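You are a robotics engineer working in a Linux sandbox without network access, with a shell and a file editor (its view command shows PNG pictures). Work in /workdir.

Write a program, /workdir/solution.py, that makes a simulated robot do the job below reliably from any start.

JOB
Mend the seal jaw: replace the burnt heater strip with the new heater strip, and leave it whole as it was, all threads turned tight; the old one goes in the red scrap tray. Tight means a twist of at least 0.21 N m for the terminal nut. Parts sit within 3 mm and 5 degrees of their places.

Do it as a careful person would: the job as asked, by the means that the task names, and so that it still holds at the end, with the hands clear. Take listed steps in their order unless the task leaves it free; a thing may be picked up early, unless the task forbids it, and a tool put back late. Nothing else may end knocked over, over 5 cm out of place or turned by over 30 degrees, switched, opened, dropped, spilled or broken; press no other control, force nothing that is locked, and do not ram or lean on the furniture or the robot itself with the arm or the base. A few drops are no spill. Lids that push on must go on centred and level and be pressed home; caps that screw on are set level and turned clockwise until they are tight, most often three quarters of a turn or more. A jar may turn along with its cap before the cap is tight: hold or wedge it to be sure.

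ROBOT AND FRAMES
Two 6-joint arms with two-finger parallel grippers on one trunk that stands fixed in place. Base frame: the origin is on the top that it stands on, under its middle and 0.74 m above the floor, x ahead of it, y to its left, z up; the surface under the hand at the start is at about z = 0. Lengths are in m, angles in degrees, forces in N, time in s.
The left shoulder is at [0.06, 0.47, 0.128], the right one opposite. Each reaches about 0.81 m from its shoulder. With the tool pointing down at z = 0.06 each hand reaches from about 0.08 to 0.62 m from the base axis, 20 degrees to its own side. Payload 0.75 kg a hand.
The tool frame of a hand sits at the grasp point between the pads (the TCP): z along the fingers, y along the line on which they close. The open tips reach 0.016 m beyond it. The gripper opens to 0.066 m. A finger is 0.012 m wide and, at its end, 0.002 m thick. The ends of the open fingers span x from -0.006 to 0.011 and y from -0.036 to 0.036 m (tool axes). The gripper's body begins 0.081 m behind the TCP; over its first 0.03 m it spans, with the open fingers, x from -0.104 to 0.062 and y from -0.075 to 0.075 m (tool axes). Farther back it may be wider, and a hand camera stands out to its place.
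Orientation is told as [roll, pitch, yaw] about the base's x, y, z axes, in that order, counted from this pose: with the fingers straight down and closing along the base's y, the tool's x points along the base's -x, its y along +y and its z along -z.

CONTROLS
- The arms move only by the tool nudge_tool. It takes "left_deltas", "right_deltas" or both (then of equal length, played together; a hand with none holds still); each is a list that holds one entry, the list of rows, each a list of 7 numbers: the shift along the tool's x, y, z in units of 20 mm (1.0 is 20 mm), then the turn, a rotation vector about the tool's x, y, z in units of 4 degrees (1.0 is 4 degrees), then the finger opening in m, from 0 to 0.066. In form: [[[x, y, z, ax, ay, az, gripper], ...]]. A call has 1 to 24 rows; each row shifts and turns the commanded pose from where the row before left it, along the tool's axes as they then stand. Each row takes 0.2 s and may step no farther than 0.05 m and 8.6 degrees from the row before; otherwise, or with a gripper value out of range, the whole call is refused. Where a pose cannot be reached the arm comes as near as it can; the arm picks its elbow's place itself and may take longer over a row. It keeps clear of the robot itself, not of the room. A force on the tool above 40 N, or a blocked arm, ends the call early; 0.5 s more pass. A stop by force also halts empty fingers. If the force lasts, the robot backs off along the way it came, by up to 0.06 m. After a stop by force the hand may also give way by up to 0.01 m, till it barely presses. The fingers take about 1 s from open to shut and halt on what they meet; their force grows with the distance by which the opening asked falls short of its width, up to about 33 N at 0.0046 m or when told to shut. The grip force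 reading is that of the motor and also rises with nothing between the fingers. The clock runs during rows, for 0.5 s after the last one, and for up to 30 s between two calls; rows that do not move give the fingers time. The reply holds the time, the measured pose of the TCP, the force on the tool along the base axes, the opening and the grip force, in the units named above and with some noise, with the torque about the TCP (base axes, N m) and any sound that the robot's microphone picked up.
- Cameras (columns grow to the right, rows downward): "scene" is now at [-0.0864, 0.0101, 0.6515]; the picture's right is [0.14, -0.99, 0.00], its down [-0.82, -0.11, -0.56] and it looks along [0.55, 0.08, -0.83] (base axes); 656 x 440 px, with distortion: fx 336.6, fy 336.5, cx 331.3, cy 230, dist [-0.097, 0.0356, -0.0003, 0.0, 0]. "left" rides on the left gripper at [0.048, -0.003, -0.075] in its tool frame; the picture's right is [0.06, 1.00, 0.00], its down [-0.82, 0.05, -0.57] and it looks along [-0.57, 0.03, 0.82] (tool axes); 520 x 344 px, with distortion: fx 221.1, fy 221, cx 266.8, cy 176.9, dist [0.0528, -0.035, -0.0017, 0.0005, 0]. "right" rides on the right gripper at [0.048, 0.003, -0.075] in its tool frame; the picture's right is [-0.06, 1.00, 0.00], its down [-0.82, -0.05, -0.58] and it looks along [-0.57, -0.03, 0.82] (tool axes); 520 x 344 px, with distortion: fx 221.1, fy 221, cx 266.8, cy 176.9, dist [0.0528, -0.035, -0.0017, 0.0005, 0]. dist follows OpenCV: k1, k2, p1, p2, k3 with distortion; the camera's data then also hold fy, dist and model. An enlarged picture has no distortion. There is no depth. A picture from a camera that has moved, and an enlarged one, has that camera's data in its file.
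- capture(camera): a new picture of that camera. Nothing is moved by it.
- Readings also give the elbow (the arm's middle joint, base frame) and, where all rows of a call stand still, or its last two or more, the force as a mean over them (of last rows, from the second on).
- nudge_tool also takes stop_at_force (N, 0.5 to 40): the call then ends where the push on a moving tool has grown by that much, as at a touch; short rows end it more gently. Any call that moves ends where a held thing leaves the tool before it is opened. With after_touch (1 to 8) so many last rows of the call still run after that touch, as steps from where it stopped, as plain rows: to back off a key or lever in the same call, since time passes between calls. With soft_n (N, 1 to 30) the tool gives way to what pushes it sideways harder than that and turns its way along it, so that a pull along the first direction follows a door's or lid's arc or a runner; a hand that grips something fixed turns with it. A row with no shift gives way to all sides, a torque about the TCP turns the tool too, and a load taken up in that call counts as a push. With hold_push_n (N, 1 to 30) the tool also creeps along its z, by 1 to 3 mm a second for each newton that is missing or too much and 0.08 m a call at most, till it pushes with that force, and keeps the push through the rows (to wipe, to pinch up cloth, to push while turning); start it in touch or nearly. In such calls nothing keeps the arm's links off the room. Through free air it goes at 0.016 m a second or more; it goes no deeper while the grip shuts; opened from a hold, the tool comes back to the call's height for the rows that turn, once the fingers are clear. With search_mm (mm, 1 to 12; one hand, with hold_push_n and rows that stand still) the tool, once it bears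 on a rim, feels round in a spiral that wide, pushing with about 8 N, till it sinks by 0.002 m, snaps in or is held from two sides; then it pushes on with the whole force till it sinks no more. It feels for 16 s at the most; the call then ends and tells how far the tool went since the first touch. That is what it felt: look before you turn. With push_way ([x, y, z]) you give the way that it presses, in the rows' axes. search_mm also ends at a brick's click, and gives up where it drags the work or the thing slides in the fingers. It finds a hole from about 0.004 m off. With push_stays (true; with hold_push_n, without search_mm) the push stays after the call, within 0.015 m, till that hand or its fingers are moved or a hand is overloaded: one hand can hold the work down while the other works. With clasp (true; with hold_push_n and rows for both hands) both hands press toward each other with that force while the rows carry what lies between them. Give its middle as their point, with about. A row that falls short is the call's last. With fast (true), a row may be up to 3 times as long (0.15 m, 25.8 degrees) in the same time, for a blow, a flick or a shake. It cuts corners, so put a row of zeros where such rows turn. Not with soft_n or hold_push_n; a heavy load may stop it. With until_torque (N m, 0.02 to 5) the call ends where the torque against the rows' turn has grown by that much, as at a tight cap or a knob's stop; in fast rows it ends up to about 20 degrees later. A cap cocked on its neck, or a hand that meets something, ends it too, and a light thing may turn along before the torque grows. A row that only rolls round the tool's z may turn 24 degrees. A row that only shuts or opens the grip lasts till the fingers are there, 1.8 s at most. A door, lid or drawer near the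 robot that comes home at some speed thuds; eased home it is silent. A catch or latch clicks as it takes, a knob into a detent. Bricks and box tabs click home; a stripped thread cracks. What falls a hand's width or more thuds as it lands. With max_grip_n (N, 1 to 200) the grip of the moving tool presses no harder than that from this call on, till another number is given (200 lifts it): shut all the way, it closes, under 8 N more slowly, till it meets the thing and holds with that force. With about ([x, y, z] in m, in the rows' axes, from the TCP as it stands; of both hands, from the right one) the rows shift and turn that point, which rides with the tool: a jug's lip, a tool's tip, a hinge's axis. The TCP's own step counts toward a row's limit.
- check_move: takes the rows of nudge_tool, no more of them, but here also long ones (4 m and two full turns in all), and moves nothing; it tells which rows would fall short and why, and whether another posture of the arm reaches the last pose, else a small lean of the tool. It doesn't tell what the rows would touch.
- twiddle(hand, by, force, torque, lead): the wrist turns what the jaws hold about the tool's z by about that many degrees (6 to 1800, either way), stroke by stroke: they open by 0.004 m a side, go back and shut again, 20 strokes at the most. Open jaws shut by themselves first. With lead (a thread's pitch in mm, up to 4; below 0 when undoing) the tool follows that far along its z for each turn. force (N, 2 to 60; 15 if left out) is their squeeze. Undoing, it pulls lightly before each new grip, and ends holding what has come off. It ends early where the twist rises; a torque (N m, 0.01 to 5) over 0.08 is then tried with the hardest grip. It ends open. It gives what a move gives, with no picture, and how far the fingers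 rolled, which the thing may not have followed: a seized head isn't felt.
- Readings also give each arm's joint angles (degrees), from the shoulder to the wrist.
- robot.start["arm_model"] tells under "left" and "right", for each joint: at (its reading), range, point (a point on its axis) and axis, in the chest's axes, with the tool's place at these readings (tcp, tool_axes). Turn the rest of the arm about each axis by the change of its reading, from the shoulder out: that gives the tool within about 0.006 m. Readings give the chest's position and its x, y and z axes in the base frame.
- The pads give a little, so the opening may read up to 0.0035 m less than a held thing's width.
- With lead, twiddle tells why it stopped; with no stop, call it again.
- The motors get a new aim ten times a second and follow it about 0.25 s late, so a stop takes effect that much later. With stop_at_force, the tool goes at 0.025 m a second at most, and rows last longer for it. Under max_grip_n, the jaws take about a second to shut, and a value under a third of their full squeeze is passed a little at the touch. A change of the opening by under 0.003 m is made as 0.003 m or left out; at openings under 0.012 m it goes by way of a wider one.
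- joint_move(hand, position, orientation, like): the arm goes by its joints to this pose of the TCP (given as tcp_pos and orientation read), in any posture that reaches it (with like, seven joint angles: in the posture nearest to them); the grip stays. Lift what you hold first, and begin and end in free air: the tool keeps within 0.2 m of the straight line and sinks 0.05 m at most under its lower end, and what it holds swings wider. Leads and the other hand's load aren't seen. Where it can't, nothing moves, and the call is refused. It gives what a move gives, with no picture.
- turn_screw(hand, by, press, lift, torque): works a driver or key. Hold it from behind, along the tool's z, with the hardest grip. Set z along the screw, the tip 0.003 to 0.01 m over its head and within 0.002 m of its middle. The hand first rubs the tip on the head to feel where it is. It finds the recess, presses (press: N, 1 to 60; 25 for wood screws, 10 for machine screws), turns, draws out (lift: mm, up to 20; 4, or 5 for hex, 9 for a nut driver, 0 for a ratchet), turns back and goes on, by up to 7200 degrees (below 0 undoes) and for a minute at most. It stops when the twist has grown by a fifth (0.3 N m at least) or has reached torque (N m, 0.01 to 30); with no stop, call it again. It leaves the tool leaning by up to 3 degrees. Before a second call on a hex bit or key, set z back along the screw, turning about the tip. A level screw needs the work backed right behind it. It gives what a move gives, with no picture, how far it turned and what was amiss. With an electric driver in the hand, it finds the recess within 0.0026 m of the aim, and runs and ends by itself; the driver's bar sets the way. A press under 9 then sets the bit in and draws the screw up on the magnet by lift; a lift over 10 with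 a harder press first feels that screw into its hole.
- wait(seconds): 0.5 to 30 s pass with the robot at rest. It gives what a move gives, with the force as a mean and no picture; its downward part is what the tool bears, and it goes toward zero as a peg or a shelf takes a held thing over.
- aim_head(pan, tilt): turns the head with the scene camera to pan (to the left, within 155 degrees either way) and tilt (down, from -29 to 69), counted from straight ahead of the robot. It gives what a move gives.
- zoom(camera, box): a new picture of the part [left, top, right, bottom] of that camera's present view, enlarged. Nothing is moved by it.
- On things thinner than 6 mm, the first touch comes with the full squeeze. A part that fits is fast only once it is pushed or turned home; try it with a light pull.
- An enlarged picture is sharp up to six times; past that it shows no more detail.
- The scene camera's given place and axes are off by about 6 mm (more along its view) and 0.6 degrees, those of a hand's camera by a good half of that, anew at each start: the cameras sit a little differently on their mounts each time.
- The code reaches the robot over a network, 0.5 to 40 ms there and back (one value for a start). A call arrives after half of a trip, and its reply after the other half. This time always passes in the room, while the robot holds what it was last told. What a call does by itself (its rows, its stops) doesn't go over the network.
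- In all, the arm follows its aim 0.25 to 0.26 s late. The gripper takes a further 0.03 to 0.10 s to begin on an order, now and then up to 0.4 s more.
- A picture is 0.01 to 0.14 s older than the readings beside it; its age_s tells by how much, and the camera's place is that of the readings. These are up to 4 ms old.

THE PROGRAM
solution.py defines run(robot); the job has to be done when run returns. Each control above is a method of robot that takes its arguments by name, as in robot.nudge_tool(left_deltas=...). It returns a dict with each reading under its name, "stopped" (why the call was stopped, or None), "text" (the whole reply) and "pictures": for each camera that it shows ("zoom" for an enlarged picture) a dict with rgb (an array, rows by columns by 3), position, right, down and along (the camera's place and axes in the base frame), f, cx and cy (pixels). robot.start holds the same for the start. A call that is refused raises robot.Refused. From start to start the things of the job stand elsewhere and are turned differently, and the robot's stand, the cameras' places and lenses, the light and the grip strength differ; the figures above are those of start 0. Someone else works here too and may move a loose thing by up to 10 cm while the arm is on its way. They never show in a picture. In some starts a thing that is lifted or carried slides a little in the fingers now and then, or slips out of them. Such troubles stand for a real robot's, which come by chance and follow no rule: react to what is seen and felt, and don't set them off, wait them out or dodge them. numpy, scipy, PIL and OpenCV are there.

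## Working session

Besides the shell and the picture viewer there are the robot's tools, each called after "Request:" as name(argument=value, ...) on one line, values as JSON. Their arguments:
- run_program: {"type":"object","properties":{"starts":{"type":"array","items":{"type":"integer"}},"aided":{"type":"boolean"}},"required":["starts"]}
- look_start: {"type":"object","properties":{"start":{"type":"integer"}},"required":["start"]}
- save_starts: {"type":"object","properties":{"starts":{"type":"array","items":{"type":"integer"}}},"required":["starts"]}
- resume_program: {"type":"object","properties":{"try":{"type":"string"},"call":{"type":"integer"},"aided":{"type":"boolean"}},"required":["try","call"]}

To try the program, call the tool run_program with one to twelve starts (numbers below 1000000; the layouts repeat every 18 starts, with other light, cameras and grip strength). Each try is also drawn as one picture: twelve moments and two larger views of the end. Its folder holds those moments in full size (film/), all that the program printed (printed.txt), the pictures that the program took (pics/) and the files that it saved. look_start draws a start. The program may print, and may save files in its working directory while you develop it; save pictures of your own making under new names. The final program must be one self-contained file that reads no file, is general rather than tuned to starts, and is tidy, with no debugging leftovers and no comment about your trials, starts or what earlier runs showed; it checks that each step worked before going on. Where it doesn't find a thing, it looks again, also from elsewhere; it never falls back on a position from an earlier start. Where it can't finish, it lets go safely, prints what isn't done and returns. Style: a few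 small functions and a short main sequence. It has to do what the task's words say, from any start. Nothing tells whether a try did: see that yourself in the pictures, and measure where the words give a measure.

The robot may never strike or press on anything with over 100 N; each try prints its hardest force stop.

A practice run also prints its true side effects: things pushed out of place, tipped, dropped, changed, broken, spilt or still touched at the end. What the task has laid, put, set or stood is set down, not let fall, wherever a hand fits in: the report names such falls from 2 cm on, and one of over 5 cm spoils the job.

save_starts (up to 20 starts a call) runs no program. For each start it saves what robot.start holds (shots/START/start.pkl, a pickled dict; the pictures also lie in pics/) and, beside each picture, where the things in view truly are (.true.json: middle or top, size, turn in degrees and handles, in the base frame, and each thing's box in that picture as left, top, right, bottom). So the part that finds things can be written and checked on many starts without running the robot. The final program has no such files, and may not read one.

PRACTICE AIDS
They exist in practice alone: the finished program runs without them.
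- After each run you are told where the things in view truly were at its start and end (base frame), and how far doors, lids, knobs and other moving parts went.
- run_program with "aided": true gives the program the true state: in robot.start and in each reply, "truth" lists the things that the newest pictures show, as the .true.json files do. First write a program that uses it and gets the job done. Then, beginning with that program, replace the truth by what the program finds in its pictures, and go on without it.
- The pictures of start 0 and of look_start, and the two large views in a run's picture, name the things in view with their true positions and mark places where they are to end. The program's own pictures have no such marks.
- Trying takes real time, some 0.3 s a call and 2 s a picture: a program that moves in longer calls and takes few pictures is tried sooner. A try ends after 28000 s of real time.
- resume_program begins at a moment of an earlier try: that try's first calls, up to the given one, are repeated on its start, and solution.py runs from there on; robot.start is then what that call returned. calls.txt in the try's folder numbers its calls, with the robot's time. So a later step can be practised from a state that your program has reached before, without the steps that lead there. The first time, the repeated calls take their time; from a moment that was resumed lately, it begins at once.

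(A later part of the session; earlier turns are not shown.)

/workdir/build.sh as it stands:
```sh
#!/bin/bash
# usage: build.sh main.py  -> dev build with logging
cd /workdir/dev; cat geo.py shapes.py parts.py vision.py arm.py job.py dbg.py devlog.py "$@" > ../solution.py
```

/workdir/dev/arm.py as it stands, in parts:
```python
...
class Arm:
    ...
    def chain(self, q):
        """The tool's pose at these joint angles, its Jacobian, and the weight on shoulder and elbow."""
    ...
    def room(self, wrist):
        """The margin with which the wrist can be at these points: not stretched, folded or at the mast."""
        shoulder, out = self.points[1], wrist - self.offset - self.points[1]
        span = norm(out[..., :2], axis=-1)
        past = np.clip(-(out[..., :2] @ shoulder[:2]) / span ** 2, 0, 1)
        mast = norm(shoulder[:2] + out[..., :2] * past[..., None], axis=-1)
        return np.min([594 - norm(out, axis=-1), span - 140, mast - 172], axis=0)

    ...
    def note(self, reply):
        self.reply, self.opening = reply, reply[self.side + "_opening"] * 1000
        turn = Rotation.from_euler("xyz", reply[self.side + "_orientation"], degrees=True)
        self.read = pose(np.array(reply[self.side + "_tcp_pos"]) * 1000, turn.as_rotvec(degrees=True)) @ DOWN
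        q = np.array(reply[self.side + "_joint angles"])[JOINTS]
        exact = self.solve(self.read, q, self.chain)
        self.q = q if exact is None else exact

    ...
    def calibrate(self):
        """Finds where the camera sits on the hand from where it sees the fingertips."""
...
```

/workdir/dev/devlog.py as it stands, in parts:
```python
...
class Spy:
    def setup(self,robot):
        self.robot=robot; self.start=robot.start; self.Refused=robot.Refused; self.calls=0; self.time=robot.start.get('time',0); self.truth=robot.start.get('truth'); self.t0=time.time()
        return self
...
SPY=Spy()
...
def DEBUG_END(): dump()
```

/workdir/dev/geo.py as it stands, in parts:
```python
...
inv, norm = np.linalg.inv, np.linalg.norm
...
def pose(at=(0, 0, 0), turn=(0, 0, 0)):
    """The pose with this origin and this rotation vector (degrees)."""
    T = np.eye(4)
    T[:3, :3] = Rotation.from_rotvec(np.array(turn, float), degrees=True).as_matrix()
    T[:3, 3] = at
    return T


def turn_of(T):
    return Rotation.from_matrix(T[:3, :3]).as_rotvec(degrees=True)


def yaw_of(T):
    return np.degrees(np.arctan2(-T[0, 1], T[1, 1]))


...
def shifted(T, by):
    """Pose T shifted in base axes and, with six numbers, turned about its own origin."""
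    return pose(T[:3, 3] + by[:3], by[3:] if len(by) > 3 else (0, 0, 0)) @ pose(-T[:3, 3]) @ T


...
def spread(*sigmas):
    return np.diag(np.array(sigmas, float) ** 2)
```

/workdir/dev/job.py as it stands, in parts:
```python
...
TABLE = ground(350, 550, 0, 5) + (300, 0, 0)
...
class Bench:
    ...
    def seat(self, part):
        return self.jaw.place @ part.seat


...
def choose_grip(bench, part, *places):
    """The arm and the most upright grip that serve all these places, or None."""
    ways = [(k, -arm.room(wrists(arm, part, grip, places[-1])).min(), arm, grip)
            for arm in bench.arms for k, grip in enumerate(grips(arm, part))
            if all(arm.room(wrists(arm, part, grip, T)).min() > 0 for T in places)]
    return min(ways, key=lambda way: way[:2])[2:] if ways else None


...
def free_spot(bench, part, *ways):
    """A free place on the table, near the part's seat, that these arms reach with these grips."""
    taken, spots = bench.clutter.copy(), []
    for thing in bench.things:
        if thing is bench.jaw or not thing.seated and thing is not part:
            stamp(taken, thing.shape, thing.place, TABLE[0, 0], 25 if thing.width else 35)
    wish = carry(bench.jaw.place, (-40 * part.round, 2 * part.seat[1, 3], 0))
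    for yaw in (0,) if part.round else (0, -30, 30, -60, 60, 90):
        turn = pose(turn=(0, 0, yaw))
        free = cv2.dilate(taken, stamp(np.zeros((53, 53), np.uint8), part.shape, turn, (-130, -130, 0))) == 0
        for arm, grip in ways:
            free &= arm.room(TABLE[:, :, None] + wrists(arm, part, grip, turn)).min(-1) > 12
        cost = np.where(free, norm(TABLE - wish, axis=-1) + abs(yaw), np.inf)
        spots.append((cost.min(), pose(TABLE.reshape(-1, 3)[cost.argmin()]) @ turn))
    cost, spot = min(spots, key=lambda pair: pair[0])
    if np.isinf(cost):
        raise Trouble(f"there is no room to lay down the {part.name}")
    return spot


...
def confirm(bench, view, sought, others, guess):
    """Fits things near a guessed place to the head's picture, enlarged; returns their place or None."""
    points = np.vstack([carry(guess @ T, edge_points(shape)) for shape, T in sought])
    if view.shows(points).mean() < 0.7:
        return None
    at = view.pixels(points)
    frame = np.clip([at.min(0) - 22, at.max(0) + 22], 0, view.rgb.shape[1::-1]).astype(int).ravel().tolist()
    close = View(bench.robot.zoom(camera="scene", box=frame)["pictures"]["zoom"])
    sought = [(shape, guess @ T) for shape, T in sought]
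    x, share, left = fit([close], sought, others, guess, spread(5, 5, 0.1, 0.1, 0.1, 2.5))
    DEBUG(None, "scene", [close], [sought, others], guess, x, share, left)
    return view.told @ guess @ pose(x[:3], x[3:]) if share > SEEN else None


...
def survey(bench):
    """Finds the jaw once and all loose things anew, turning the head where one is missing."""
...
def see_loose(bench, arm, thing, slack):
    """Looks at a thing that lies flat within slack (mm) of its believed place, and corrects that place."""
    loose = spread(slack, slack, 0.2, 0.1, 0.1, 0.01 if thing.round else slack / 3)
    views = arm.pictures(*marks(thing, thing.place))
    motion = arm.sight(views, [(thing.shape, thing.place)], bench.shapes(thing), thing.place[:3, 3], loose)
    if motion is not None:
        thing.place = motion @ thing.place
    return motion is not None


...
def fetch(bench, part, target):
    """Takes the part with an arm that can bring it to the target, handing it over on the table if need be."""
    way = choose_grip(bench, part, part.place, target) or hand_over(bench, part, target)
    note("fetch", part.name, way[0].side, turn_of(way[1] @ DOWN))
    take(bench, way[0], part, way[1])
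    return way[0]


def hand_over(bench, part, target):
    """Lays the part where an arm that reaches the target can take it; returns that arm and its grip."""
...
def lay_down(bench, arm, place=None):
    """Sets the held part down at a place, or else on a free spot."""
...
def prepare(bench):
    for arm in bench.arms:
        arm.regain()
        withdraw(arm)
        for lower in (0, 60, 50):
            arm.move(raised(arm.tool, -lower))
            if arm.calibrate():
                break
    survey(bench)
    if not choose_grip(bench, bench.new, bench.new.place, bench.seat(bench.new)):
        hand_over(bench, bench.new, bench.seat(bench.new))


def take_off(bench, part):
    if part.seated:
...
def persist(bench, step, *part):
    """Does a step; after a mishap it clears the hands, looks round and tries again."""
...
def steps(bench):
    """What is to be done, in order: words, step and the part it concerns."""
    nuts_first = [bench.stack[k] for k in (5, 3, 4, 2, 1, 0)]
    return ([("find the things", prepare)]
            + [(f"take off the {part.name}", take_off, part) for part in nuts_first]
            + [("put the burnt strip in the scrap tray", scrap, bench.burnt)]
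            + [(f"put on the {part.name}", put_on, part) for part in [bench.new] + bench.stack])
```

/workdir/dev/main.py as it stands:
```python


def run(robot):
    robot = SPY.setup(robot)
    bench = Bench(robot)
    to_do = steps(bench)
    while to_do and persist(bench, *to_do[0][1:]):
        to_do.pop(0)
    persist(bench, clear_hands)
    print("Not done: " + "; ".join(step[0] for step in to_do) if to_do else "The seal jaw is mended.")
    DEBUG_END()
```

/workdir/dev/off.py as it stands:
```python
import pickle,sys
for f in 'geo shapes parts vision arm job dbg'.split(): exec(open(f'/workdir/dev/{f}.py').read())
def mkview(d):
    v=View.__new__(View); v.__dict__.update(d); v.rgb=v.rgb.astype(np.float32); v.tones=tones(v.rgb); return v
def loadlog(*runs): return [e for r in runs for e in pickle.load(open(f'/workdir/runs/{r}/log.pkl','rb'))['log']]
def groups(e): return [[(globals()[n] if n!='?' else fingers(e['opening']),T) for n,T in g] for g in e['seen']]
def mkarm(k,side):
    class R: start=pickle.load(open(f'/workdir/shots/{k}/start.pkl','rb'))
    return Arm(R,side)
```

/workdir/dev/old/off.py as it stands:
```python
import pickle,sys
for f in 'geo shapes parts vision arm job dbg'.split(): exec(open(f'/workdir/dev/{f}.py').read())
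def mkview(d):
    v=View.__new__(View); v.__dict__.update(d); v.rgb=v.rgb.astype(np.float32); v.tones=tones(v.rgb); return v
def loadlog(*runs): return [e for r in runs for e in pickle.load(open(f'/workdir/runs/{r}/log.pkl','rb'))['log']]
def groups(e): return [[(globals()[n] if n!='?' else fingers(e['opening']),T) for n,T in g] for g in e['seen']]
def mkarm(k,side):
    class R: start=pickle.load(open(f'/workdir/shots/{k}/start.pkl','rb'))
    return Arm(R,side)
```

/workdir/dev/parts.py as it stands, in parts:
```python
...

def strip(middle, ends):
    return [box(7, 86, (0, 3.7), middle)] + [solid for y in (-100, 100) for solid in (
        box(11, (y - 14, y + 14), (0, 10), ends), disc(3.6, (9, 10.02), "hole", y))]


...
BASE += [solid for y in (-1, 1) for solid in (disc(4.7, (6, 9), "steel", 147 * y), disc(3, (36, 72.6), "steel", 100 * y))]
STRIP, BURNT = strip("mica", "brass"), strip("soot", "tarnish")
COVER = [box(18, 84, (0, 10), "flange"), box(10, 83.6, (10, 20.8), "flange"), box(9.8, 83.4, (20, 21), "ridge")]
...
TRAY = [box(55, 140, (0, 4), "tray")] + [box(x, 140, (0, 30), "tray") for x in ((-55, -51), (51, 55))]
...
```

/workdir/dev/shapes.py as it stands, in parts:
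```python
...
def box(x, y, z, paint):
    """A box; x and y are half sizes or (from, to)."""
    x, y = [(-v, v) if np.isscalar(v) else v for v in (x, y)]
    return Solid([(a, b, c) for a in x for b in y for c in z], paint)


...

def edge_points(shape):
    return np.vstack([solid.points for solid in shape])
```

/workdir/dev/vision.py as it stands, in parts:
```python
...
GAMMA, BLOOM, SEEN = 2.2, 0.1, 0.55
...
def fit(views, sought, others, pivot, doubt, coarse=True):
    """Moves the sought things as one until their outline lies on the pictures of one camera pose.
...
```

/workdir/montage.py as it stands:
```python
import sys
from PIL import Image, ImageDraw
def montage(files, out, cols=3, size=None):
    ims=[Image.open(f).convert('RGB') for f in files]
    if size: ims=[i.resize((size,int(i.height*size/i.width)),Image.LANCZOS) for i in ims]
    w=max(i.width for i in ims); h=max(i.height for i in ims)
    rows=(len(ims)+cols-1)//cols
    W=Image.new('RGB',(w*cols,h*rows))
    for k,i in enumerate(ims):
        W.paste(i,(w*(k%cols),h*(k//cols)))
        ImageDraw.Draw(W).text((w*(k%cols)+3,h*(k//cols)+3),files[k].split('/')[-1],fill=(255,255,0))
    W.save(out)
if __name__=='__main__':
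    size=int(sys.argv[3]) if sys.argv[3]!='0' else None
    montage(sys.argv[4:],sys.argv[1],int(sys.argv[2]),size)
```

View /workdir/pics/m.png

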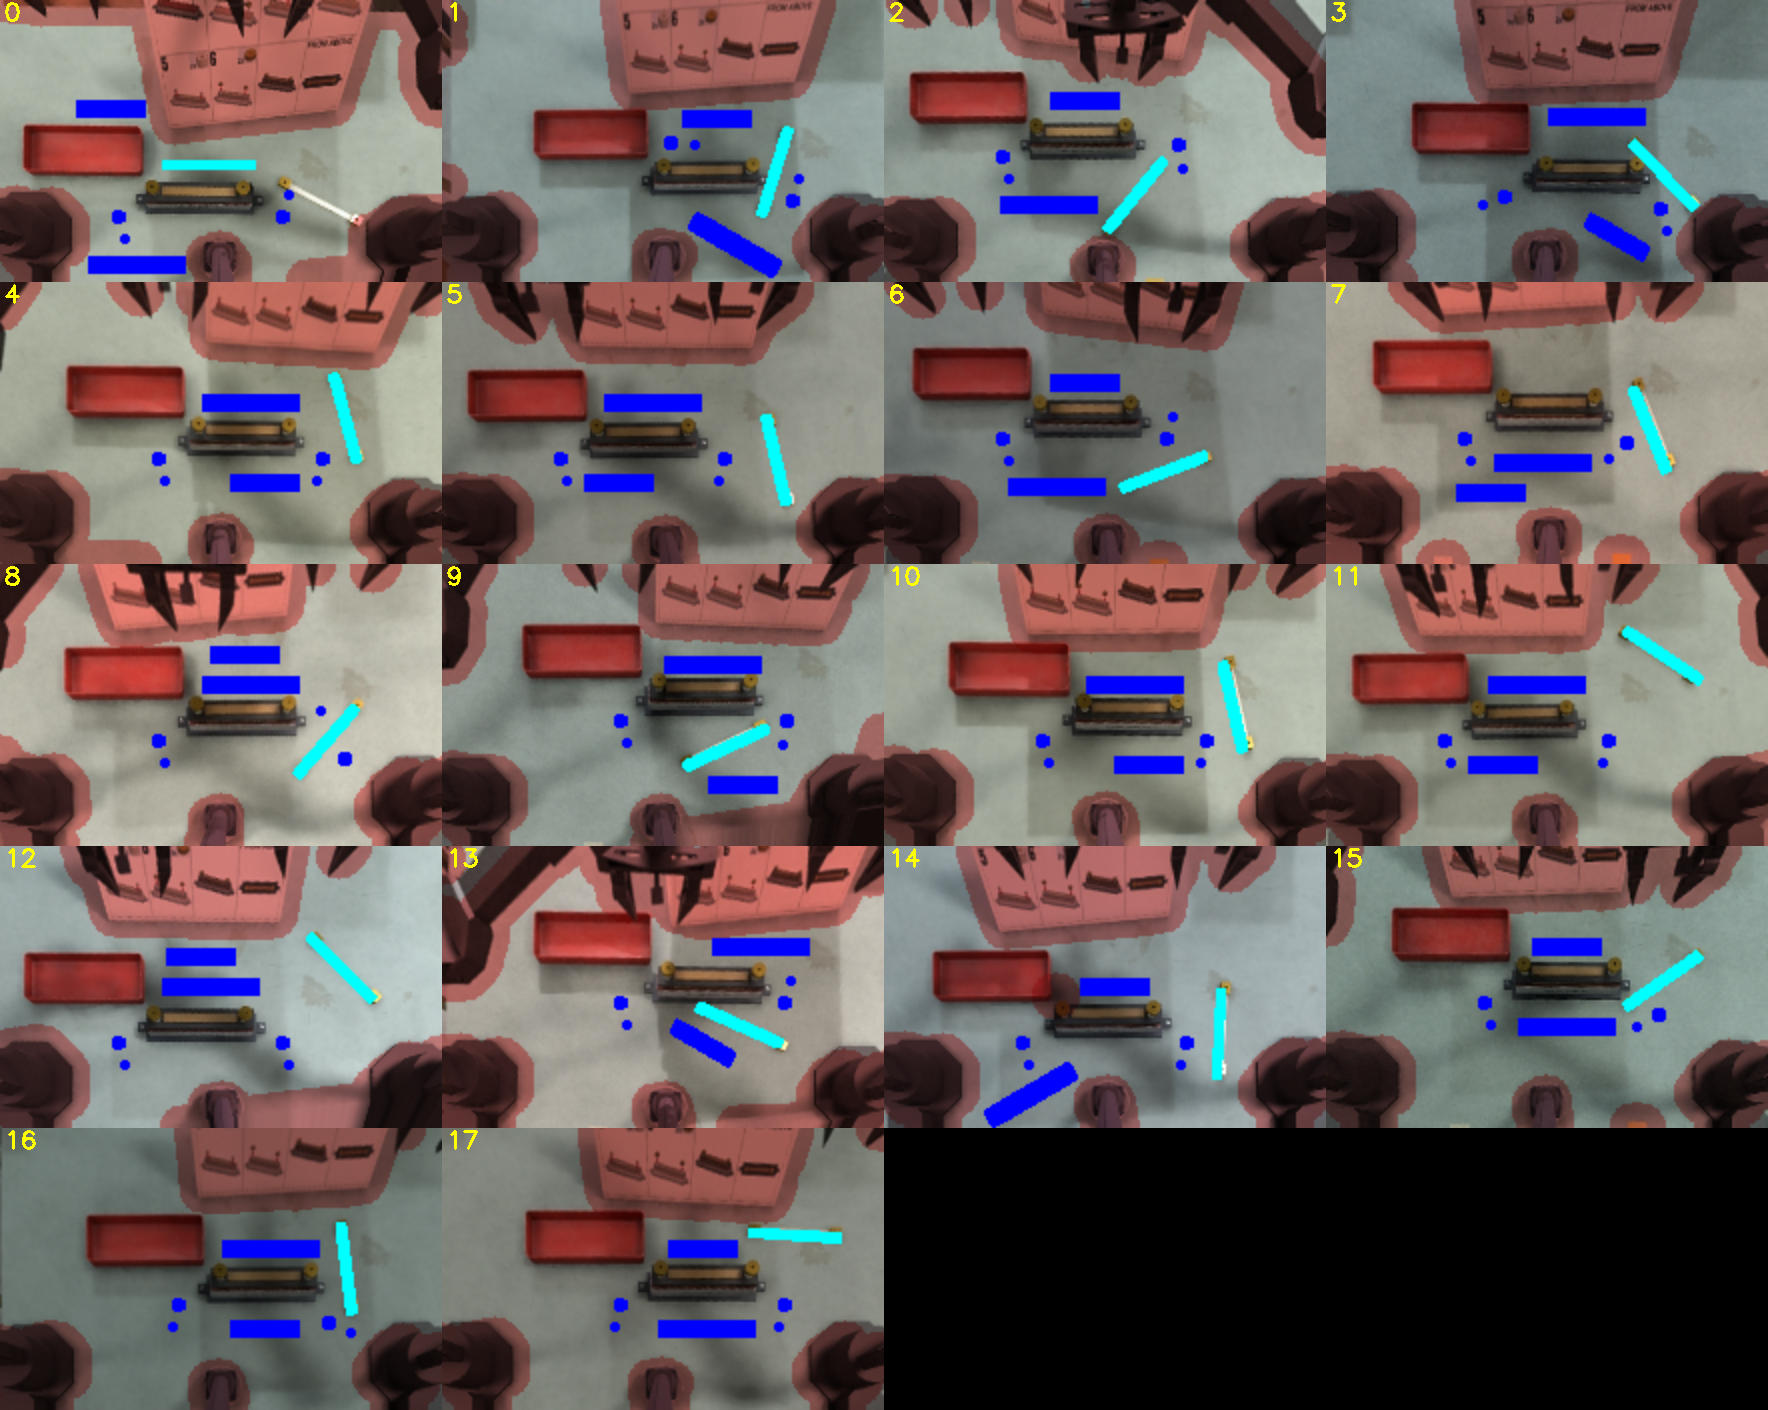

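```bash
cd /workdir/dev; python3 - <<'E'
s=open('arm.py').read()
s=s.replace("span = norm(out[..., :2], axis=-1)\n","span = norm(out[..., :2], axis=-1) + 1e-6\n")
open('arm.py','w').write(s)
s=open('job.py').read()
s=s.replace("    taken, spots = bench.clutter.copy(), []\n","    taken, spots = bench.clutter | (TABLE[..., 0] < 70), []\n")
open('job.py','w').write(s)
E
python3 s6.py 0 1 3 14 6 9 13 2
cat > e12.py <<'E'


def run(robot):
    robot = SPY.setup(robot)
    bench = Bench(robot)
    persist(bench, prepare)
    note([(t.name,t.place[:3,3],yaw_of(t.place)) for t in bench.things[:4]])
    def carry_about(bench):
        for k in range(2):
            arm=fetch(bench,bench.new,bench.new.place)
            lay_down(bench,arm,shifted(bench.new.place,(0,0,0)) if k else None)
    persist(bench, carry_about)
    persist(bench, clear_hands)
    DEBUG_END()
E
cd ..; ./build.sh e12.py
```

```text
0; over r0; new l12; left nut l0; left bush l0; right nut r4; right bush r4; frame l12; cover l12; burnt l12
1; new r0; left nut r0; left bush r0; right nut r0; right bush r0; frame r0; cover r0; burnt l8
3; new r0; left nut l0; left bush l0; right nut r0; right bush r0; frame r0; cover r0; burnt l8
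14; new r0; left nut l0; left bush l0; right nut r0; right bush r0; frame l0; cover l0; burnt l0
6; new r4; left nut l0; left bush l0; right nut r0; right bush r0; frame l0; cover l0; burnt l0
9; new r0; left nut l0; left bush l0; right nut r0; right bush r0; frame r0; cover r0; burnt l16
13; new r0; left nut l0; left bush l0; right nut r0; right bush r0; frame r0; cover r0; burnt l16
2; new r4; left nut l0; left bush l0; right nut r0; right bush r0; frame l0; cover l0; burnt l0
```

Request:
run_program(starts=[0,5])

```text
start 0: the program ran to its end; ended at 131 s after 122 calls; force stops 0; side effects: none; picture: runs/019_start0/film.png
truly, at the start (base frame, m): new heater strip middle [0.148, -0.249, 0.005], turned -117.0 degrees; seal cover middle [0.15, 0.05, 0.047], turned -90.0 degrees; clamp frame middle [0.15, 0.05, 0.05], turned -90.0 degrees; terminal nut middle [0.15, 0.15, 0.073], turned -90.0 degrees; terminal nut middle [0.15, -0.05, 0.073], turned -90.0 degrees; red scrap tray top [0.26, 0.33, 0.004], turned -90.0 degrees; leaflet middle [0.446, -0.069, 0.133], turned -83.0 degrees; red scrap tray middle [0.26, 0.33, 0.015], turned -90.0 degrees
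truly, at the end (base frame, m): new heater strip middle [0.252, 0.027, 0.005], turned -91.0 degrees; seal cover middle [0.15, 0.05, 0.047], turned -90.0 degrees; clamp frame middle [0.15, 0.05, 0.05], turned -90.0 degrees; terminal nut middle [0.15, 0.15, 0.073], turned -90.0 degrees; terminal nut middle [0.15, -0.05, 0.073], turned -90.0 degrees; red scrap tray top [0.26, 0.33, 0.004], turned -90.0 degrees; red scrap tray middle [0.26, 0.33, 0.015], turned -90.0 degrees; leaflet middle [0.446, -0.069, 0.133], turned -83.0 degrees
Mishap: the new strip is not in the fingers.
cost {'joint_move': (5, 5, 5), 'nudge_tool': (54, 136, 122), 'capture': (21, 24, 0), 'zoom': (39, 41, 0), 'aim_head': (3, 4, 4)} real 233

start 5: the program ran to its end; ended at 83 s after 64 calls; force stops 0; side effects: none; picture: runs/019_start5/film.png
truly, at the start (base frame, m): new heater strip middle [0.207, -0.283, 0.005], turned -167.0 degrees; seal cover middle [0.25, 0.05, 0.047], turned -90.0 degrees; clamp frame middle [0.25, 0.05, 0.05], turned -90.0 degrees; ceramic bush middle [0.25, -0.05, 0.06], turned -90.0 degrees; terminal nut middle [0.25, 0.15, 0.073], turned -90.0 degrees; terminal nut middle [0.25, -0.05, 0.073], turned -90.0 degrees; red scrap tray top [0.36, 0.33, 0.004], turned -90.0 degrees; red scrap tray middle [0.36, 0.33, 0.015], turned -90.0 degrees; leaflet middle [0.583, -0.009, 0.133], turned -91.0 degrees
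truly, at the end (base frame, m): new heater strip middle [0.335, 0.003, 0.005], turned -92.0 degrees; seal cover middle [0.25, 0.05, 0.047], turned -90.0 degrees; clamp frame middle [0.25, 0.05, 0.05], turned -90.0 degrees; ceramic bush middle [0.25, -0.05, 0.06], turned -90.0 degrees; terminal nut middle [0.25, 0.15, 0.073], turned -90.0 degrees; terminal nut middle [0.25, -0.05, 0.073], turned -90.0 degrees; burnt heater strip middle [0.25, 0.05, 0.041], turned -90.0 degrees; red scrap tray top [0.36, 0.33, 0.004], turned -90.0 degrees; red scrap tray middle [0.36, 0.33, 0.015], turned -90.0 degrees
cost {'joint_move': (2, 2, 2), 'nudge_tool': (29, 83, 80), 'capture': (11, 13, 0), 'zoom': (21, 27, 0), 'aim_head': (1, 1, 1)} real 147
```

```bash
cd /workdir; for d in runs/019*; do echo $d; cat $d/notes.txt | cut -c1-200; done; ls -la --time-style=full-iso runs/019*/notes.txt runs/019*/solution.py
```

```text
runs/019_start0
calibrate left [-2.25  0.09  7.69  0.29  0.13 -0.12] 1.0
calibrate right [-0.08  1.76 -4.    0.17  0.06 -0.36] 0.9870266353160201
  [13] t=11.4 BASE+BURNT+COVER+FRAME+B share 0.91 x [-2.04 -0.77 -0.04  0.05 -0.19 -0.68] sd [0.07 0.1  0.1  0.08 0.07 0.04]
spot jaw (array([151.96,  51.23,  -0.04]), np.float64(-0.675557926432425))
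  [14] t=11.4 TRAY share 0.60 x [-0.55  0.05 -0.01 -0.02 -0.01 -0.73] sd [0.11 0.16 0.1  0.1  0.1  0.08]
spot scrap tray (array([267.45, 332.05,  -0.01]), np.float64(-0.7343583489412135))
  [15] t=11.4 STRIP share 0.66 x [-1.9  -0.89 -0.01  0.01  0.    2.44] sd [0.09 0.14 0.1  0.1  0.1  0.08]
spot new strip (array([ 146.57, -247.31,   -0.01]), np.float64(-27.55985495912003))
  [19] t=31.1 STRIP share 0.95 x [ 2.37  4.16  1.42  1.56 -2.17  4.7 ] sd [0.2  0.36 0.43 0.36 0.48 0.03]
  [23] t=32.9 STRIP share 0.97 x [ 0.01  0.09  0.15  0.06 -0.09  0.06] sd [0.17 0.34 0.31 0.25 0.36 0.03]
shut new strip 13.299999999999999 [ 0.57  0.   16.7 ]
!! 30 ['time: 42.9', "right joints allow a turn about the tool's z of: [170.0, -180.0]", 'stopped in row 5 (right hand): the held thing left the tool; the commanded pose is now the measured one']
TROUBLE 31 the new strip is not in the fingers
  [36] t=49.3 TRAY share 0.57 x [ 0.13 -0.02 -0.01 -0.02 -0.01 -0.04] sd [0.11 0.16 0.1  0.1  0.1  0.07]
spot scrap tray (array([267.45, 332.05,  -0.01]), np.float64(-0.7343583489412135))
  [37] t=49.3 STRIP share 0.68 x [-0.17  2.18 -0.01  0.02  0.01 -2.87] sd [0.09 0.14 0.1  0.1  0.1  0.08]
spot new strip (array([ 144.4 , -248.44,   -0.  ]), np.float64(-26.30967287703983))
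calibrate left [-0.    0.01  0.01  0.08  0.06  0.03] 1.0
calibrate right [-0.64  0.02  1.57 -0.    0.   -0.12] 1.0
  [48] t=55.7 TRAY share 0.57 x [ 0.13 -0.   -0.01 -0.02 -0.01 -0.03] sd [0.11 0.16 0.1  0.1  0.1  0.07]
spot scrap tray (array([267.45, 332.05,  -0.01]), np.float64(-0.7343583489412135))
  [49] t=55.7 STRIP share 0.68 x [-0.17  2.18 -0.01  0.02  0.01 -2.86] sd [0.09 0.14 0.1  0.1  0.1  0.08]
spot new strip (array([ 144.4 , -248.44,   -0.  ]), np.float64(-26.30967287703983))
  [53] t=60.2 STRIP share 0.94 x [-1.52  0.13  1.13  0.17  0.03 -1.82] sd [0.18 0.37 0.42 0.29 0.41 0.03]
  [57] t=61.8 STRIP share 0.93 x [-0.09  0.42  0.35 -0.06  0.15  0.05] sd [0.19 0.35 0.3  0.23 0.33 0.03]
shut new strip 13.299999999999999 [-0.43  0.   15.67]
  [64] t=71.2 STRIP share 0.91 x [ 0.1   0.81 -0.07  0.05  0.02  0.02] sd [0.03 0.39 0.3  0.17 0.18 0.03]
down new strip [245.  30.   0.] -0.0 [-1.17 -0.81 -2.5  -0.01  0.2  -0.06] 13.299999999999999
  [70] t=75.7 STRIP share 0.92 x [ 1.01 -0.23 -0.87  0.17 -0.07 -0.1 ] sd [0.04 0.43 0.42 0.23 0.45 0.03]
== 70 t=75.7 prepare 
[('jaw', array([151.96,  51.23,  -0.04]), np.float64(-0.675557926432425)), ('scrap tray', array([267.45, 332.05,  -0.01]), np.float64(-0.7343583489412135)), ('burnt strip', array([151.84,  51.19,  35.
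fetch new strip left [ -0.  -0. -90.]
  [75] t=84.9 STRIP share 0.83 x [ 2.67  7.4  -3.88  0.19  0.82  2.29] sd [0.07 0.56 0.58 0.4  0.83 0.04]
  [79] t=86.7 STRIP share 0.89 x [ 2.71 -0.18  0.84 -0.16  0.22  0.32] sd [0.05 0.5  0.38 0.25 0.57 0.03]
shut new strip 13.299999999999999 [ 0.56  0.   18.99]
  [90] t=99.5 STRIP share 0.90 x [0.09 0.11 0.84 0.26 0.06 0.3 ] sd [0.04 0.49 0.38 0.26 0.19 0.03]
down new strip [245.  30.   0.] -0.0 [-0.58  0.51 -3.57  0.25  0.1  -0.12] 13.299999999999999
  [96] t=104.2 STRIP share 0.87 x [-1.12 -0.22  0.46 -0.08  0.13 -0.41] sd [0.04 0.5  0.45 0.28 0.55 0.03]
fetch new strip left [ -0.  -0. -90.]
  [100] t=106.8 STRIP share 0.88 x [-0.42 -0.36 -0.16  0.01  0.24 -0.05] sd [0.04 0.49 0.45 0.28 0.49 0.03]
  [104] t=108.4 STRIP share 0.90 x [ 1.83  0.29  0.15 -0.07  0.07  0.21] sd [0.04 0.45 0.36 0.22 0.43 0.03]
shut new strip 13.299999999999999 [ 0.57  0.   18.47]
  [115] t=121.4 STRIP share 0.96 x [ 0.09 -0.03  0.63 -0.1   0.08  0.26] sd [0.04 0.44 0.38 0.24 0.19 0.03]
down new strip [244.84  29.66   0.01] -0.24360539770289338 [-1.45  0.31 -3.37  0.21  0.31 -0.4 ] 13.299999999999999
  [121] t=125.9 STRIP share 0.86 x [ 0.03 -0.21  0.5   0.    0.15  0.08] sd [0.04 0.5  0.44 0.26 0.47 0.03]
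== 121 t=125.9 carry_about 
== 122 t=130.8 clear_hands 
runs/019_start5
calibrate left [-6.29 -1.77  2.31  0.16  0.04  0.21] 0.9697496406007717
calibrate right [ 3.06 -2.22 -3.54 -0.12  0.14  0.1 ] 0.9925473709120328
  [13] t=11.2 BASE+BURNT+COVER+FRAME+B share 0.91 x [-1.98 -0.59 -0.01 -0.04 -0.06  0.28] sd [0.09 0.1  0.1  0.08 0.08 0.05]
spot jaw (array([244.02,  47.41,  -0.01]), np.float64(0.2813298240912696))
  [14] t=11.2 TRAY share 0.57 x [ 1.35 -0.43  0.    0.   -0.    0.25] sd [0.13 0.16 0.1  0.1  0.1  0.09]
spot scrap tray (array([355.35, 329.57,   0.  ]), np.float64(0.2511906464402945))
  [15] t=11.2 STRIP share 0.63 x [ 2.76  0.25  0.    0.01 -0.    3.08] sd [0.13 0.24 0.1  0.1  0.1  0.11]
spot new strip (array([ 202.83, -286.51,    0.  ]), np.float64(-76.91877088469325))
== 15 t=11.2 prepare 
[('jaw', array([244.02,  47.41,  -0.01]), np.float64(0.2813298240912696)), ('scrap tray', array([355.35, 329.57,   0.  ]), np.float64(0.2511906464402945)), ('burnt strip', array([243.98,  47.43,  35.9
fetch new strip right [ 0. -0. 90.]
  [19] t=30.6 STRIP share 0.92 x [ 9.57 -3.28 -1.72 -1.71  0.16  6.39] sd [0.6  0.13 0.56 0.7  0.32 0.05]
  [23] t=32.5 STRIP share 0.88 x [-1.1  -0.56  1.19 -0.4   0.17 -0.03] sd [0.43 0.11 0.34 0.48 0.25 0.03]
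shut new strip 13.2 [ 0.15  0.   16.97]
  [31] t=43.4 STRIP share 0.74 x [ 0.07  0.03  0.22 -0.29 -0.   -0.16] sd [0.04 0.46 0.31 0.21 0.19 0.04]
down new strip [335.   0.   0.] -0.0 [ 0.07 -0.82 -4.05 -0.11  0.1  -0.13] 13.2
  [37] t=48.2 STRIP share 0.93 x [0.39 0.36 0.8  0.03 0.09 0.18] sd [0.04 0.45 0.41 0.24 0.49 0.03]
fetch new strip left [ -0.  -0. -90.]
  [42] t=57.4 STRIP share 0.90 x [-3.2   1.84 -2.18 -0.97  1.24 -1.76] sd [0.05 0.48 0.53 0.29 0.65 0.04]
  [46] t=59.3 STRIP share 0.93 x [ 0.31  0.28  0.27 -0.17 -0.09 -0.04] sd [0.04 0.45 0.36 0.2  0.44 0.03]
shut new strip 13.2 [ 0.5   0.   17.62]
  [57] t=72.4 STRIP share 0.88 x [ 0.03  0.03  0.59  0.24 -0.01  0.15] sd [0.03 0.4  0.34 0.19 0.18 0.03]
down new strip [335.55   2.24   0.  ] -0.7126274323259166 [-0.82  0.64 -3.88  0.2   0.15 -0.15] 13.2
  [63] t=78.0 STRIP share 0.92 x [-0.48 -0.82 -0.44 -0.04  0.12 -0.01] sd [0.04 0.47 0.43 0.22 0.44 0.03]
== 63 t=78.0 carry_about 
== 64 t=83.2 clear_hands 
-rw-r--r-- 1 agent agent  4304 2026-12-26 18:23:35.157237219 +0000 runs/019_start0/notes.txt
-rw-r--r-- 1 agent agent 55734 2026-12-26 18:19:41.561267817 +0000 runs/019_start0/solution.py
-rw-r--r-- 1 agent agent  2294 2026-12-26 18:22:07.809241142 +0000 runs/019_start5/notes.txt
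-rw-r--r-- 1 agent agent 55734 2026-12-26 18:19:39.833952442 +0000 runs/019_start5/solution.py
```

```bash
cd /workdir; python3 montage.py pics/m.png 2 800 runs/019_start0/fit0013* runs/019_start0/fit0014* runs/019_start0/fit0015* runs/019_start5/fit0015*; cd dev; cat > s7.py <<'E'
exec(open('/workdir/dev/off.py').read())
for r in ('019_start0','019_start5'):
  for e in loadlog(r):
    if e['side']:
        P=e['M']@e['pivot']; a=mkarm(int(r[-1]),e['side']); read=a.chain(e['q'])[0]
        W=read@e['mount']@P
        print(e['call'],e['side'],e['q'],W[:3,3],turn_of(W),np.round(read[:3,3],1))
E
python3 s7.py
```

```text
19 right [ 68.78 -12.83 137.6    0.14  55.15   6.23] [ 148.95 -243.15    1.41] [ 1.56 -2.17  4.7 ] [ 145.9 -247.8   63. ]
23 right [ 70.28  -9.53 141.23  -1.62  46.03   4.1 ] [ 147.15 -243.19    1.71] [ 1.65 -2.05  3.69] [ 145.2 -244.5   34.7]
53 right [ 70.32 -13.92 138.9   -1.75  52.79   4.37] [ 146.93 -242.74    2.91] [ 1.78 -2.07  1.72] [ 145.2 -246.3   62.1]
57 right [ 70.68  -9.8  141.64  -1.71  45.98   6.49] [ 145.35 -242.58    3.16] [ 1.76 -1.82  3.5 ] [ 143.1 -246.1   34.2]
64 right [ 70.22  40.24  64.77  -1.48  73.15 -22.34] [246.4   33.83  25.68] [ 1.3  -1.97  2.94] [245.8  32.2  41.4]
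70 right [ 69.69  39.23  63.78  -1.86  73.84 -22.46] [249.35  35.63   5.28] [ 1.83 -2.39  2.71] [253.1  33.5  56. ]
75 left [ 67.02  28.41  81.73   0.12  69.97 -22.88] [247.67  37.23  -3.88] [0.19 0.82 2.29] [245.6  31.1  60.7]
79 left [ 66.11  30.33  85.13   0.82  65.22 -22.14] [250.71  37.26  -2.99] [0.06 0.99 2.05] [248.6  37.7  28.3]
90 left [ 65.84  30.12  83.78   0.98  67.21 -22.48] [250.21  38.34  18.37] [0.88 1.33 2.42] [250.5  37.5  36.5]
96 left [ 65.56  28.98  82.88   0.53  67.84 -22.58] [247.95  34.78  -2.51] [-0.02  1.13  1.58] [255.8  34.9  50.3]
100 left [ 65.8   28.64  82.25   1.12  69.86 -23.1 ] [247.44  34.49  -2.7 ] [0.02 1.34 1.74] [250.9  36.2  56.2]
104 left [ 65.94  30.84  84.39   1.31  65.61 -23.05] [249.97  35.09  -2.59] [-0.03  1.32  2.09] [249.2  35.9  27.6]
115 left [ 65.63  30.53  83.37   1.19  67.28 -23.01] [251.68  37.37  17.18] [0.51 1.55 2.13] [252.1  36.6  35. ]
121 left [ 65.34  29.15  82.44   0.49  68.53 -22.34] [249.42  34.48  -2.01] [-0.04  1.47  2.08] [257.5  36.   50.9]
19 right [ 51.96 -13.76 138.64   0.25  55.11  38.84] [ 212.4  -289.79   -1.71] [-1.71  0.16  6.39] [ 203.2 -286.5   62.3]
23 right [ 51.04  -7.57 140.06  -1.21  48.76  32.26] [ 210.92 -289.38   -0.44] [-2.03  0.42  4.38] [ 211.5 -288.3   30.9]
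31 right [ 59.42  46.11  54.72  -1.11  81.81 -34.07] [339.8   -5.47  20.54] [-3.05  0.47  3.46] [339.8  -4.5  37.3]
37 right [ 59.    45.27  53.44  -1.09  82.24 -34.68] [341.2   -4.82  -0.74] [-2.18 -0.12  3.86] [345.9  -2.   51.8]
42 left [ 59.66  42.52  56.52   0.15  80.88 -30.08] [331.93   1.95  -2.18] [-0.97  1.24 -1.76] [334.1   0.6  61.9]
46 left [ 59.26  43.21  61.32   1.6   75.55 -32.8 ] [332.92   2.79  -1.85] [-1.1   1.08 -0.87] [331.    3.7  30.9]
57 left [ 59.06  42.85  60.75   1.68  76.41 -33.  ] [332.18   4.53  20.2 ] [-0.66  1.39 -1.47] [332.6   4.3  37.2]
63 left [ 59.04  41.82  60.01   1.71  77.38 -33.  ] [332.07   1.56  -2.21] [-1.09  1.2  -0.95] [333.5   3.   50.7]
```

View /workdir/pics/m.png

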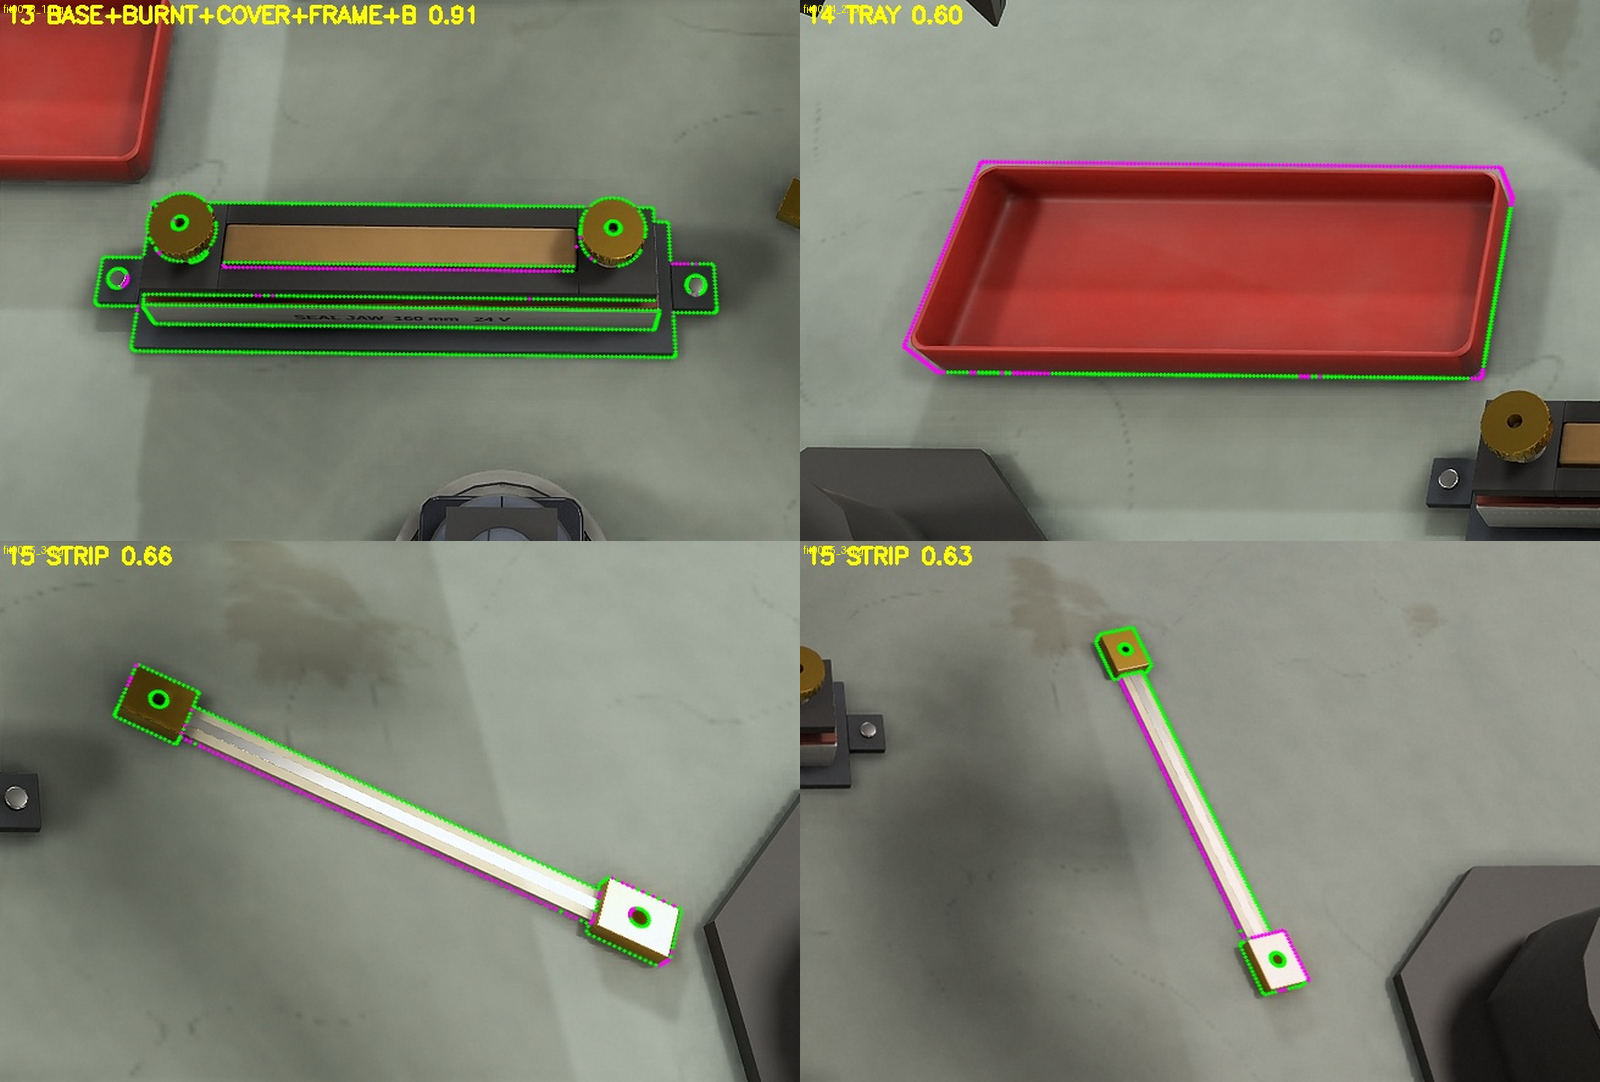

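```bash
cd /workdir/dev; python3 - <<'E'
s=open('parts.py').read()
s=s.replace('''def strip(middle, ends):
    return [box(7, 86, (0, 3.7), middle)]''','''def strip(middle, ends, underside):
    return [box(7, 86, (underside, 3.7), middle)]''')
s=s.replace('strip("mica", "brass"), strip("soot", "tarnish")','strip("mica", "brass", 3), strip("soot", "tarnish", 0)')
a=s.index("TRAY = ")
s=s[:a]+'''TRAY = [box(53, 138, (0, 4), "tray")] + [box(x, 138, (0, 30), "tray") for x in ((-53, -50), (50, 53))]
TRAY += [box(53, y, (0, 30), "tray") for y in ((-138, -135), (135, 138))]
'''
open('parts.py','w').write(s.lstrip('\n'))
s=open('shapes.py').read()
s=s.replace("paint)\n\ndef edge_points","paint)\n\n\ndef edge_points")
open('shapes.py','w').write(s)
s=open('job.py').read()
s=s.replace('''    loose = spread(slack, slack, 0.2, 0.1, 0.1, 0.01 if thing.round else slack / 3)
''','''    loose = spread(slack, slack, 0.3, 1.5, 1.5, 0.01 if thing.round else slack / 3)
''').replace('''    if motion is not None:
        thing.place = motion @ thing.place
''','''    if motion is not None:
        seen = motion @ thing.place
        thing.place = pose((*seen[:2, 3], thing.place[2, 3]), (0, 0, yaw_of(seen)))
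''')
s=s.replace("return view.told @ guess @ pose(x[:3], x[3:]) if share > SEEN else None","return view.told @ guess @ pose((*x[:2], 0), (0, 0, x[5])) if share > SEEN else None")
s=s.replace("spread(5, 5, 0.1, 0.1, 0.1, 2.5))","spread(5, 5, 0.3, 0.5, 0.5, 2.5))")
s=s.replace('''    frame = np.clip([at.min(0) - 22, at.max(0) + 22], 0,''','''    margin = 22 + 0.25 * np.ptp(at, axis=0).max()
    frame = np.clip([at.min(0) - margin, at.max(0) + margin], 0,''')
s=s.replace('''            if arm.calibrate():
                break
    survey(bench)
    if not choose_grip(bench, bench.new, bench.new.place, bench.seat(bench.new)):
        hand_over(bench, bench.new, bench.seat(bench.new))
''','''            if arm.calibrate():
                break


def bring_near(bench, part):
    if not choose_grip(bench, part, part.place, bench.seat(part)):
        hand_over(bench, part, bench.seat(part))
''')
a=s.index("    nuts_first")
s=s[:a]+'''    off = [(f"take off the {part.name}", take_off, part) for part in [bench.stack[k] for k in (5, 3, 4, 2, 1, 0)]]
    return [("check the hands' cameras", prepare), ("find the things", survey), *off[:4],
            ("bring the new strip within reach", bring_near, bench.new), *off[4:],
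            ("put the burnt strip in the scrap tray", scrap, bench.burnt),
            *[(f"put on the {part.name}", put_on, part) for part in [bench.new] + bench.stack]]
'''
open('job.py','w').write(s)
E
cat > s8.py <<'E'
exec(open('/workdir/dev/off.py').read())
for e in loadlog('019_start0','019_start5'):
    V=[mkview(d) for d in e['views']]; s,o=groups(e); names='+'.join(n for n,T in e['seen'][0])[:26]
    x,share,left=fit(V,s,o,e['pivot'],spread(5,5,.3,.5,.5,2.5) if not e['side'] else spread(5,5,3,2,2,3)); print(e['call'],names,round(e['share'],2),round(share,2),x,e['x'])
E
python3 s8.py; python3 s6.py 0; cd ..; ./build.sh main.py
```

```text
13 BASE+BURNT+COVER+FRAME+BUS 0.91 0.91 [-1.84 -0.7  -0.2   0.2  -0.48 -0.63] [-2.04 -0.77 -0.04  0.05 -0.19 -0.68]
14 TRAY 0.6 0.92 [-2.89 -1.65 -0.18  0.25  0.56 -0.53] [-0.55  0.05 -0.01 -0.02 -0.01 -0.73]
15 STRIP 0.66 0.95 [-1.68 -0.96 -0.09  0.17  0.48  2.54] [-1.9  -0.89 -0.01  0.01  0.    2.44]
19 STRIP 0.95 0.97 [ 2.34  4.09  1.63  1.42 -2.26  4.69] [ 2.37  4.16  1.42  1.56 -2.17  4.7 ]
23 STRIP 0.97 0.98 [ 0.08  0.18  0.26 -0.12 -0.2   0.05] [ 0.01  0.09  0.15  0.06 -0.09  0.06]
36 TRAY 0.57 0.82 [-1.81 -1.79 -0.08  0.23 -0.06  0.02] [ 0.13 -0.02 -0.01 -0.02 -0.01 -0.04]
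37 STRIP 0.68 0.92 [ 0.03  2.1  -0.09  0.24  0.5  -2.74] [-0.17  2.18 -0.01  0.02  0.01 -2.87]
48 TRAY 0.57 0.79 [-1.7  -1.82 -0.    0.21 -0.26  0.01] [ 0.13 -0.   -0.01 -0.02 -0.01 -0.03]
49 STRIP 0.68 0.93 [ 0.04  2.11 -0.09  0.25  0.5  -2.73] [-0.17  2.18 -0.01  0.02  0.01 -2.86]
53 STRIP 0.94 0.96 [-1.5   0.12  1.21  0.03 -0.12 -1.81] [-1.52  0.13  1.13  0.17  0.03 -1.82]
57 STRIP 0.93 0.95 [-0.09  0.4   0.53 -0.15  0.19  0.06] [-0.09  0.42  0.35 -0.06  0.15  0.05]
64 STRIP 0.91 0.92 [ 0.1   1.17 -0.2   0.02  0.16  0.01] [ 0.1   0.81 -0.07  0.05  0.02  0.02]
70 STRIP 0.92 0.95 [ 1.02 -0.16 -0.99  0.21 -0.16 -0.1 ] [ 1.01 -0.23 -0.87  0.17 -0.07 -0.1 ]
75 STRIP 0.83 0.92 [ 2.53  7.99 -3.72 -0.07  2.53  2.31] [ 2.67  7.4  -3.88  0.19  0.82  2.29]
79 STRIP 0.89 0.95 [ 2.54  0.91  1.14 -0.48  2.64  0.3 ] [ 2.71 -0.18  0.84 -0.16  0.22  0.32]
90 STRIP 0.9 0.97 [-0.08  1.58  1.45  0.09  2.85  0.27] [0.09 0.11 0.84 0.26 0.06 0.3 ]
96 STRIP 0.87 0.93 [-1.27  0.37  0.35 -0.4   2.54 -0.39] [-1.12 -0.22  0.46 -0.08  0.13 -0.41]
100 STRIP 0.88 0.95 [-0.5   0.16 -0.15 -0.24  1.52 -0.05] [-0.42 -0.36 -0.16  0.01  0.24 -0.05]
104 STRIP 0.9 0.94 [ 1.7   1.4   0.39 -0.35  2.35  0.19] [ 1.83  0.29  0.15 -0.07  0.07  0.21]
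115 STRIP 0.96 0.95 [-0.03  1.07  1.07 -0.24  2.15  0.21] [ 0.09 -0.03  0.63 -0.1   0.08  0.26]
121 STRIP 0.86 0.93 [-0.11  0.53  0.5  -0.35  2.43  0.09] [ 0.03 -0.21  0.5   0.    0.15  0.08]
13 BASE+BURNT+COVER+FRAME+BUS 0.91 0.91 [-1.8  -0.62 -0.03 -0.14 -0.5   0.25] [-1.98 -0.59 -0.01 -0.04 -0.06  0.28]
14 TRAY 0.57 0.91 [-0.76 -2.06  0.13  0.46  0.06  0.61] [ 1.35 -0.43  0.    0.   -0.    0.25]
15 STRIP 0.63 0.9 [2.91 0.22 0.01 0.11 0.19 3.13] [ 2.76  0.25  0.    0.01 -0.    3.08]
19 STRIP 0.92 0.94 [ 8.57 -3.41 -0.51 -1.59  0.43  6.37] [ 9.57 -3.28 -1.72 -1.71  0.16  6.39]
23 STRIP 0.88 0.92 [-1.16 -0.54  1.52 -0.4   0.36 -0.05] [-1.1  -0.56  1.19 -0.4   0.17 -0.03]
31 STRIP 0.74 0.75 [ 0.06  0.16  0.26 -0.36  0.04 -0.18] [ 0.07  0.03  0.22 -0.29 -0.   -0.16]
37 STRIP 0.93 0.95 [0.4  0.36 0.83 0.02 0.16 0.19] [0.39 0.36 0.8  0.03 0.09 0.18]
42 STRIP 0.9 0.92 [-3.21  1.84 -2.1  -0.93  1.26 -1.75] [-3.2   1.84 -2.18 -0.97  1.24 -1.76]
46 STRIP 0.93 0.95 [ 0.3   0.27  0.22 -0.19 -0.07 -0.03] [ 0.31  0.28  0.27 -0.17 -0.09 -0.04]
57 STRIP 0.88 0.89 [ 0.02  0.14  0.8   0.33 -0.06  0.15] [ 0.03  0.03  0.59  0.24 -0.01  0.15]
63 STRIP 0.92 0.94 [-0.51 -0.92 -0.48 -0.02  0.34  0.  ] [-0.48 -0.82 -0.44 -0.04  0.12 -0.01]
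0; over r0; new l12; left nut l0; left bush l0; right nut r4; right bush r4; frame l12; cover l12; burnt l12
```

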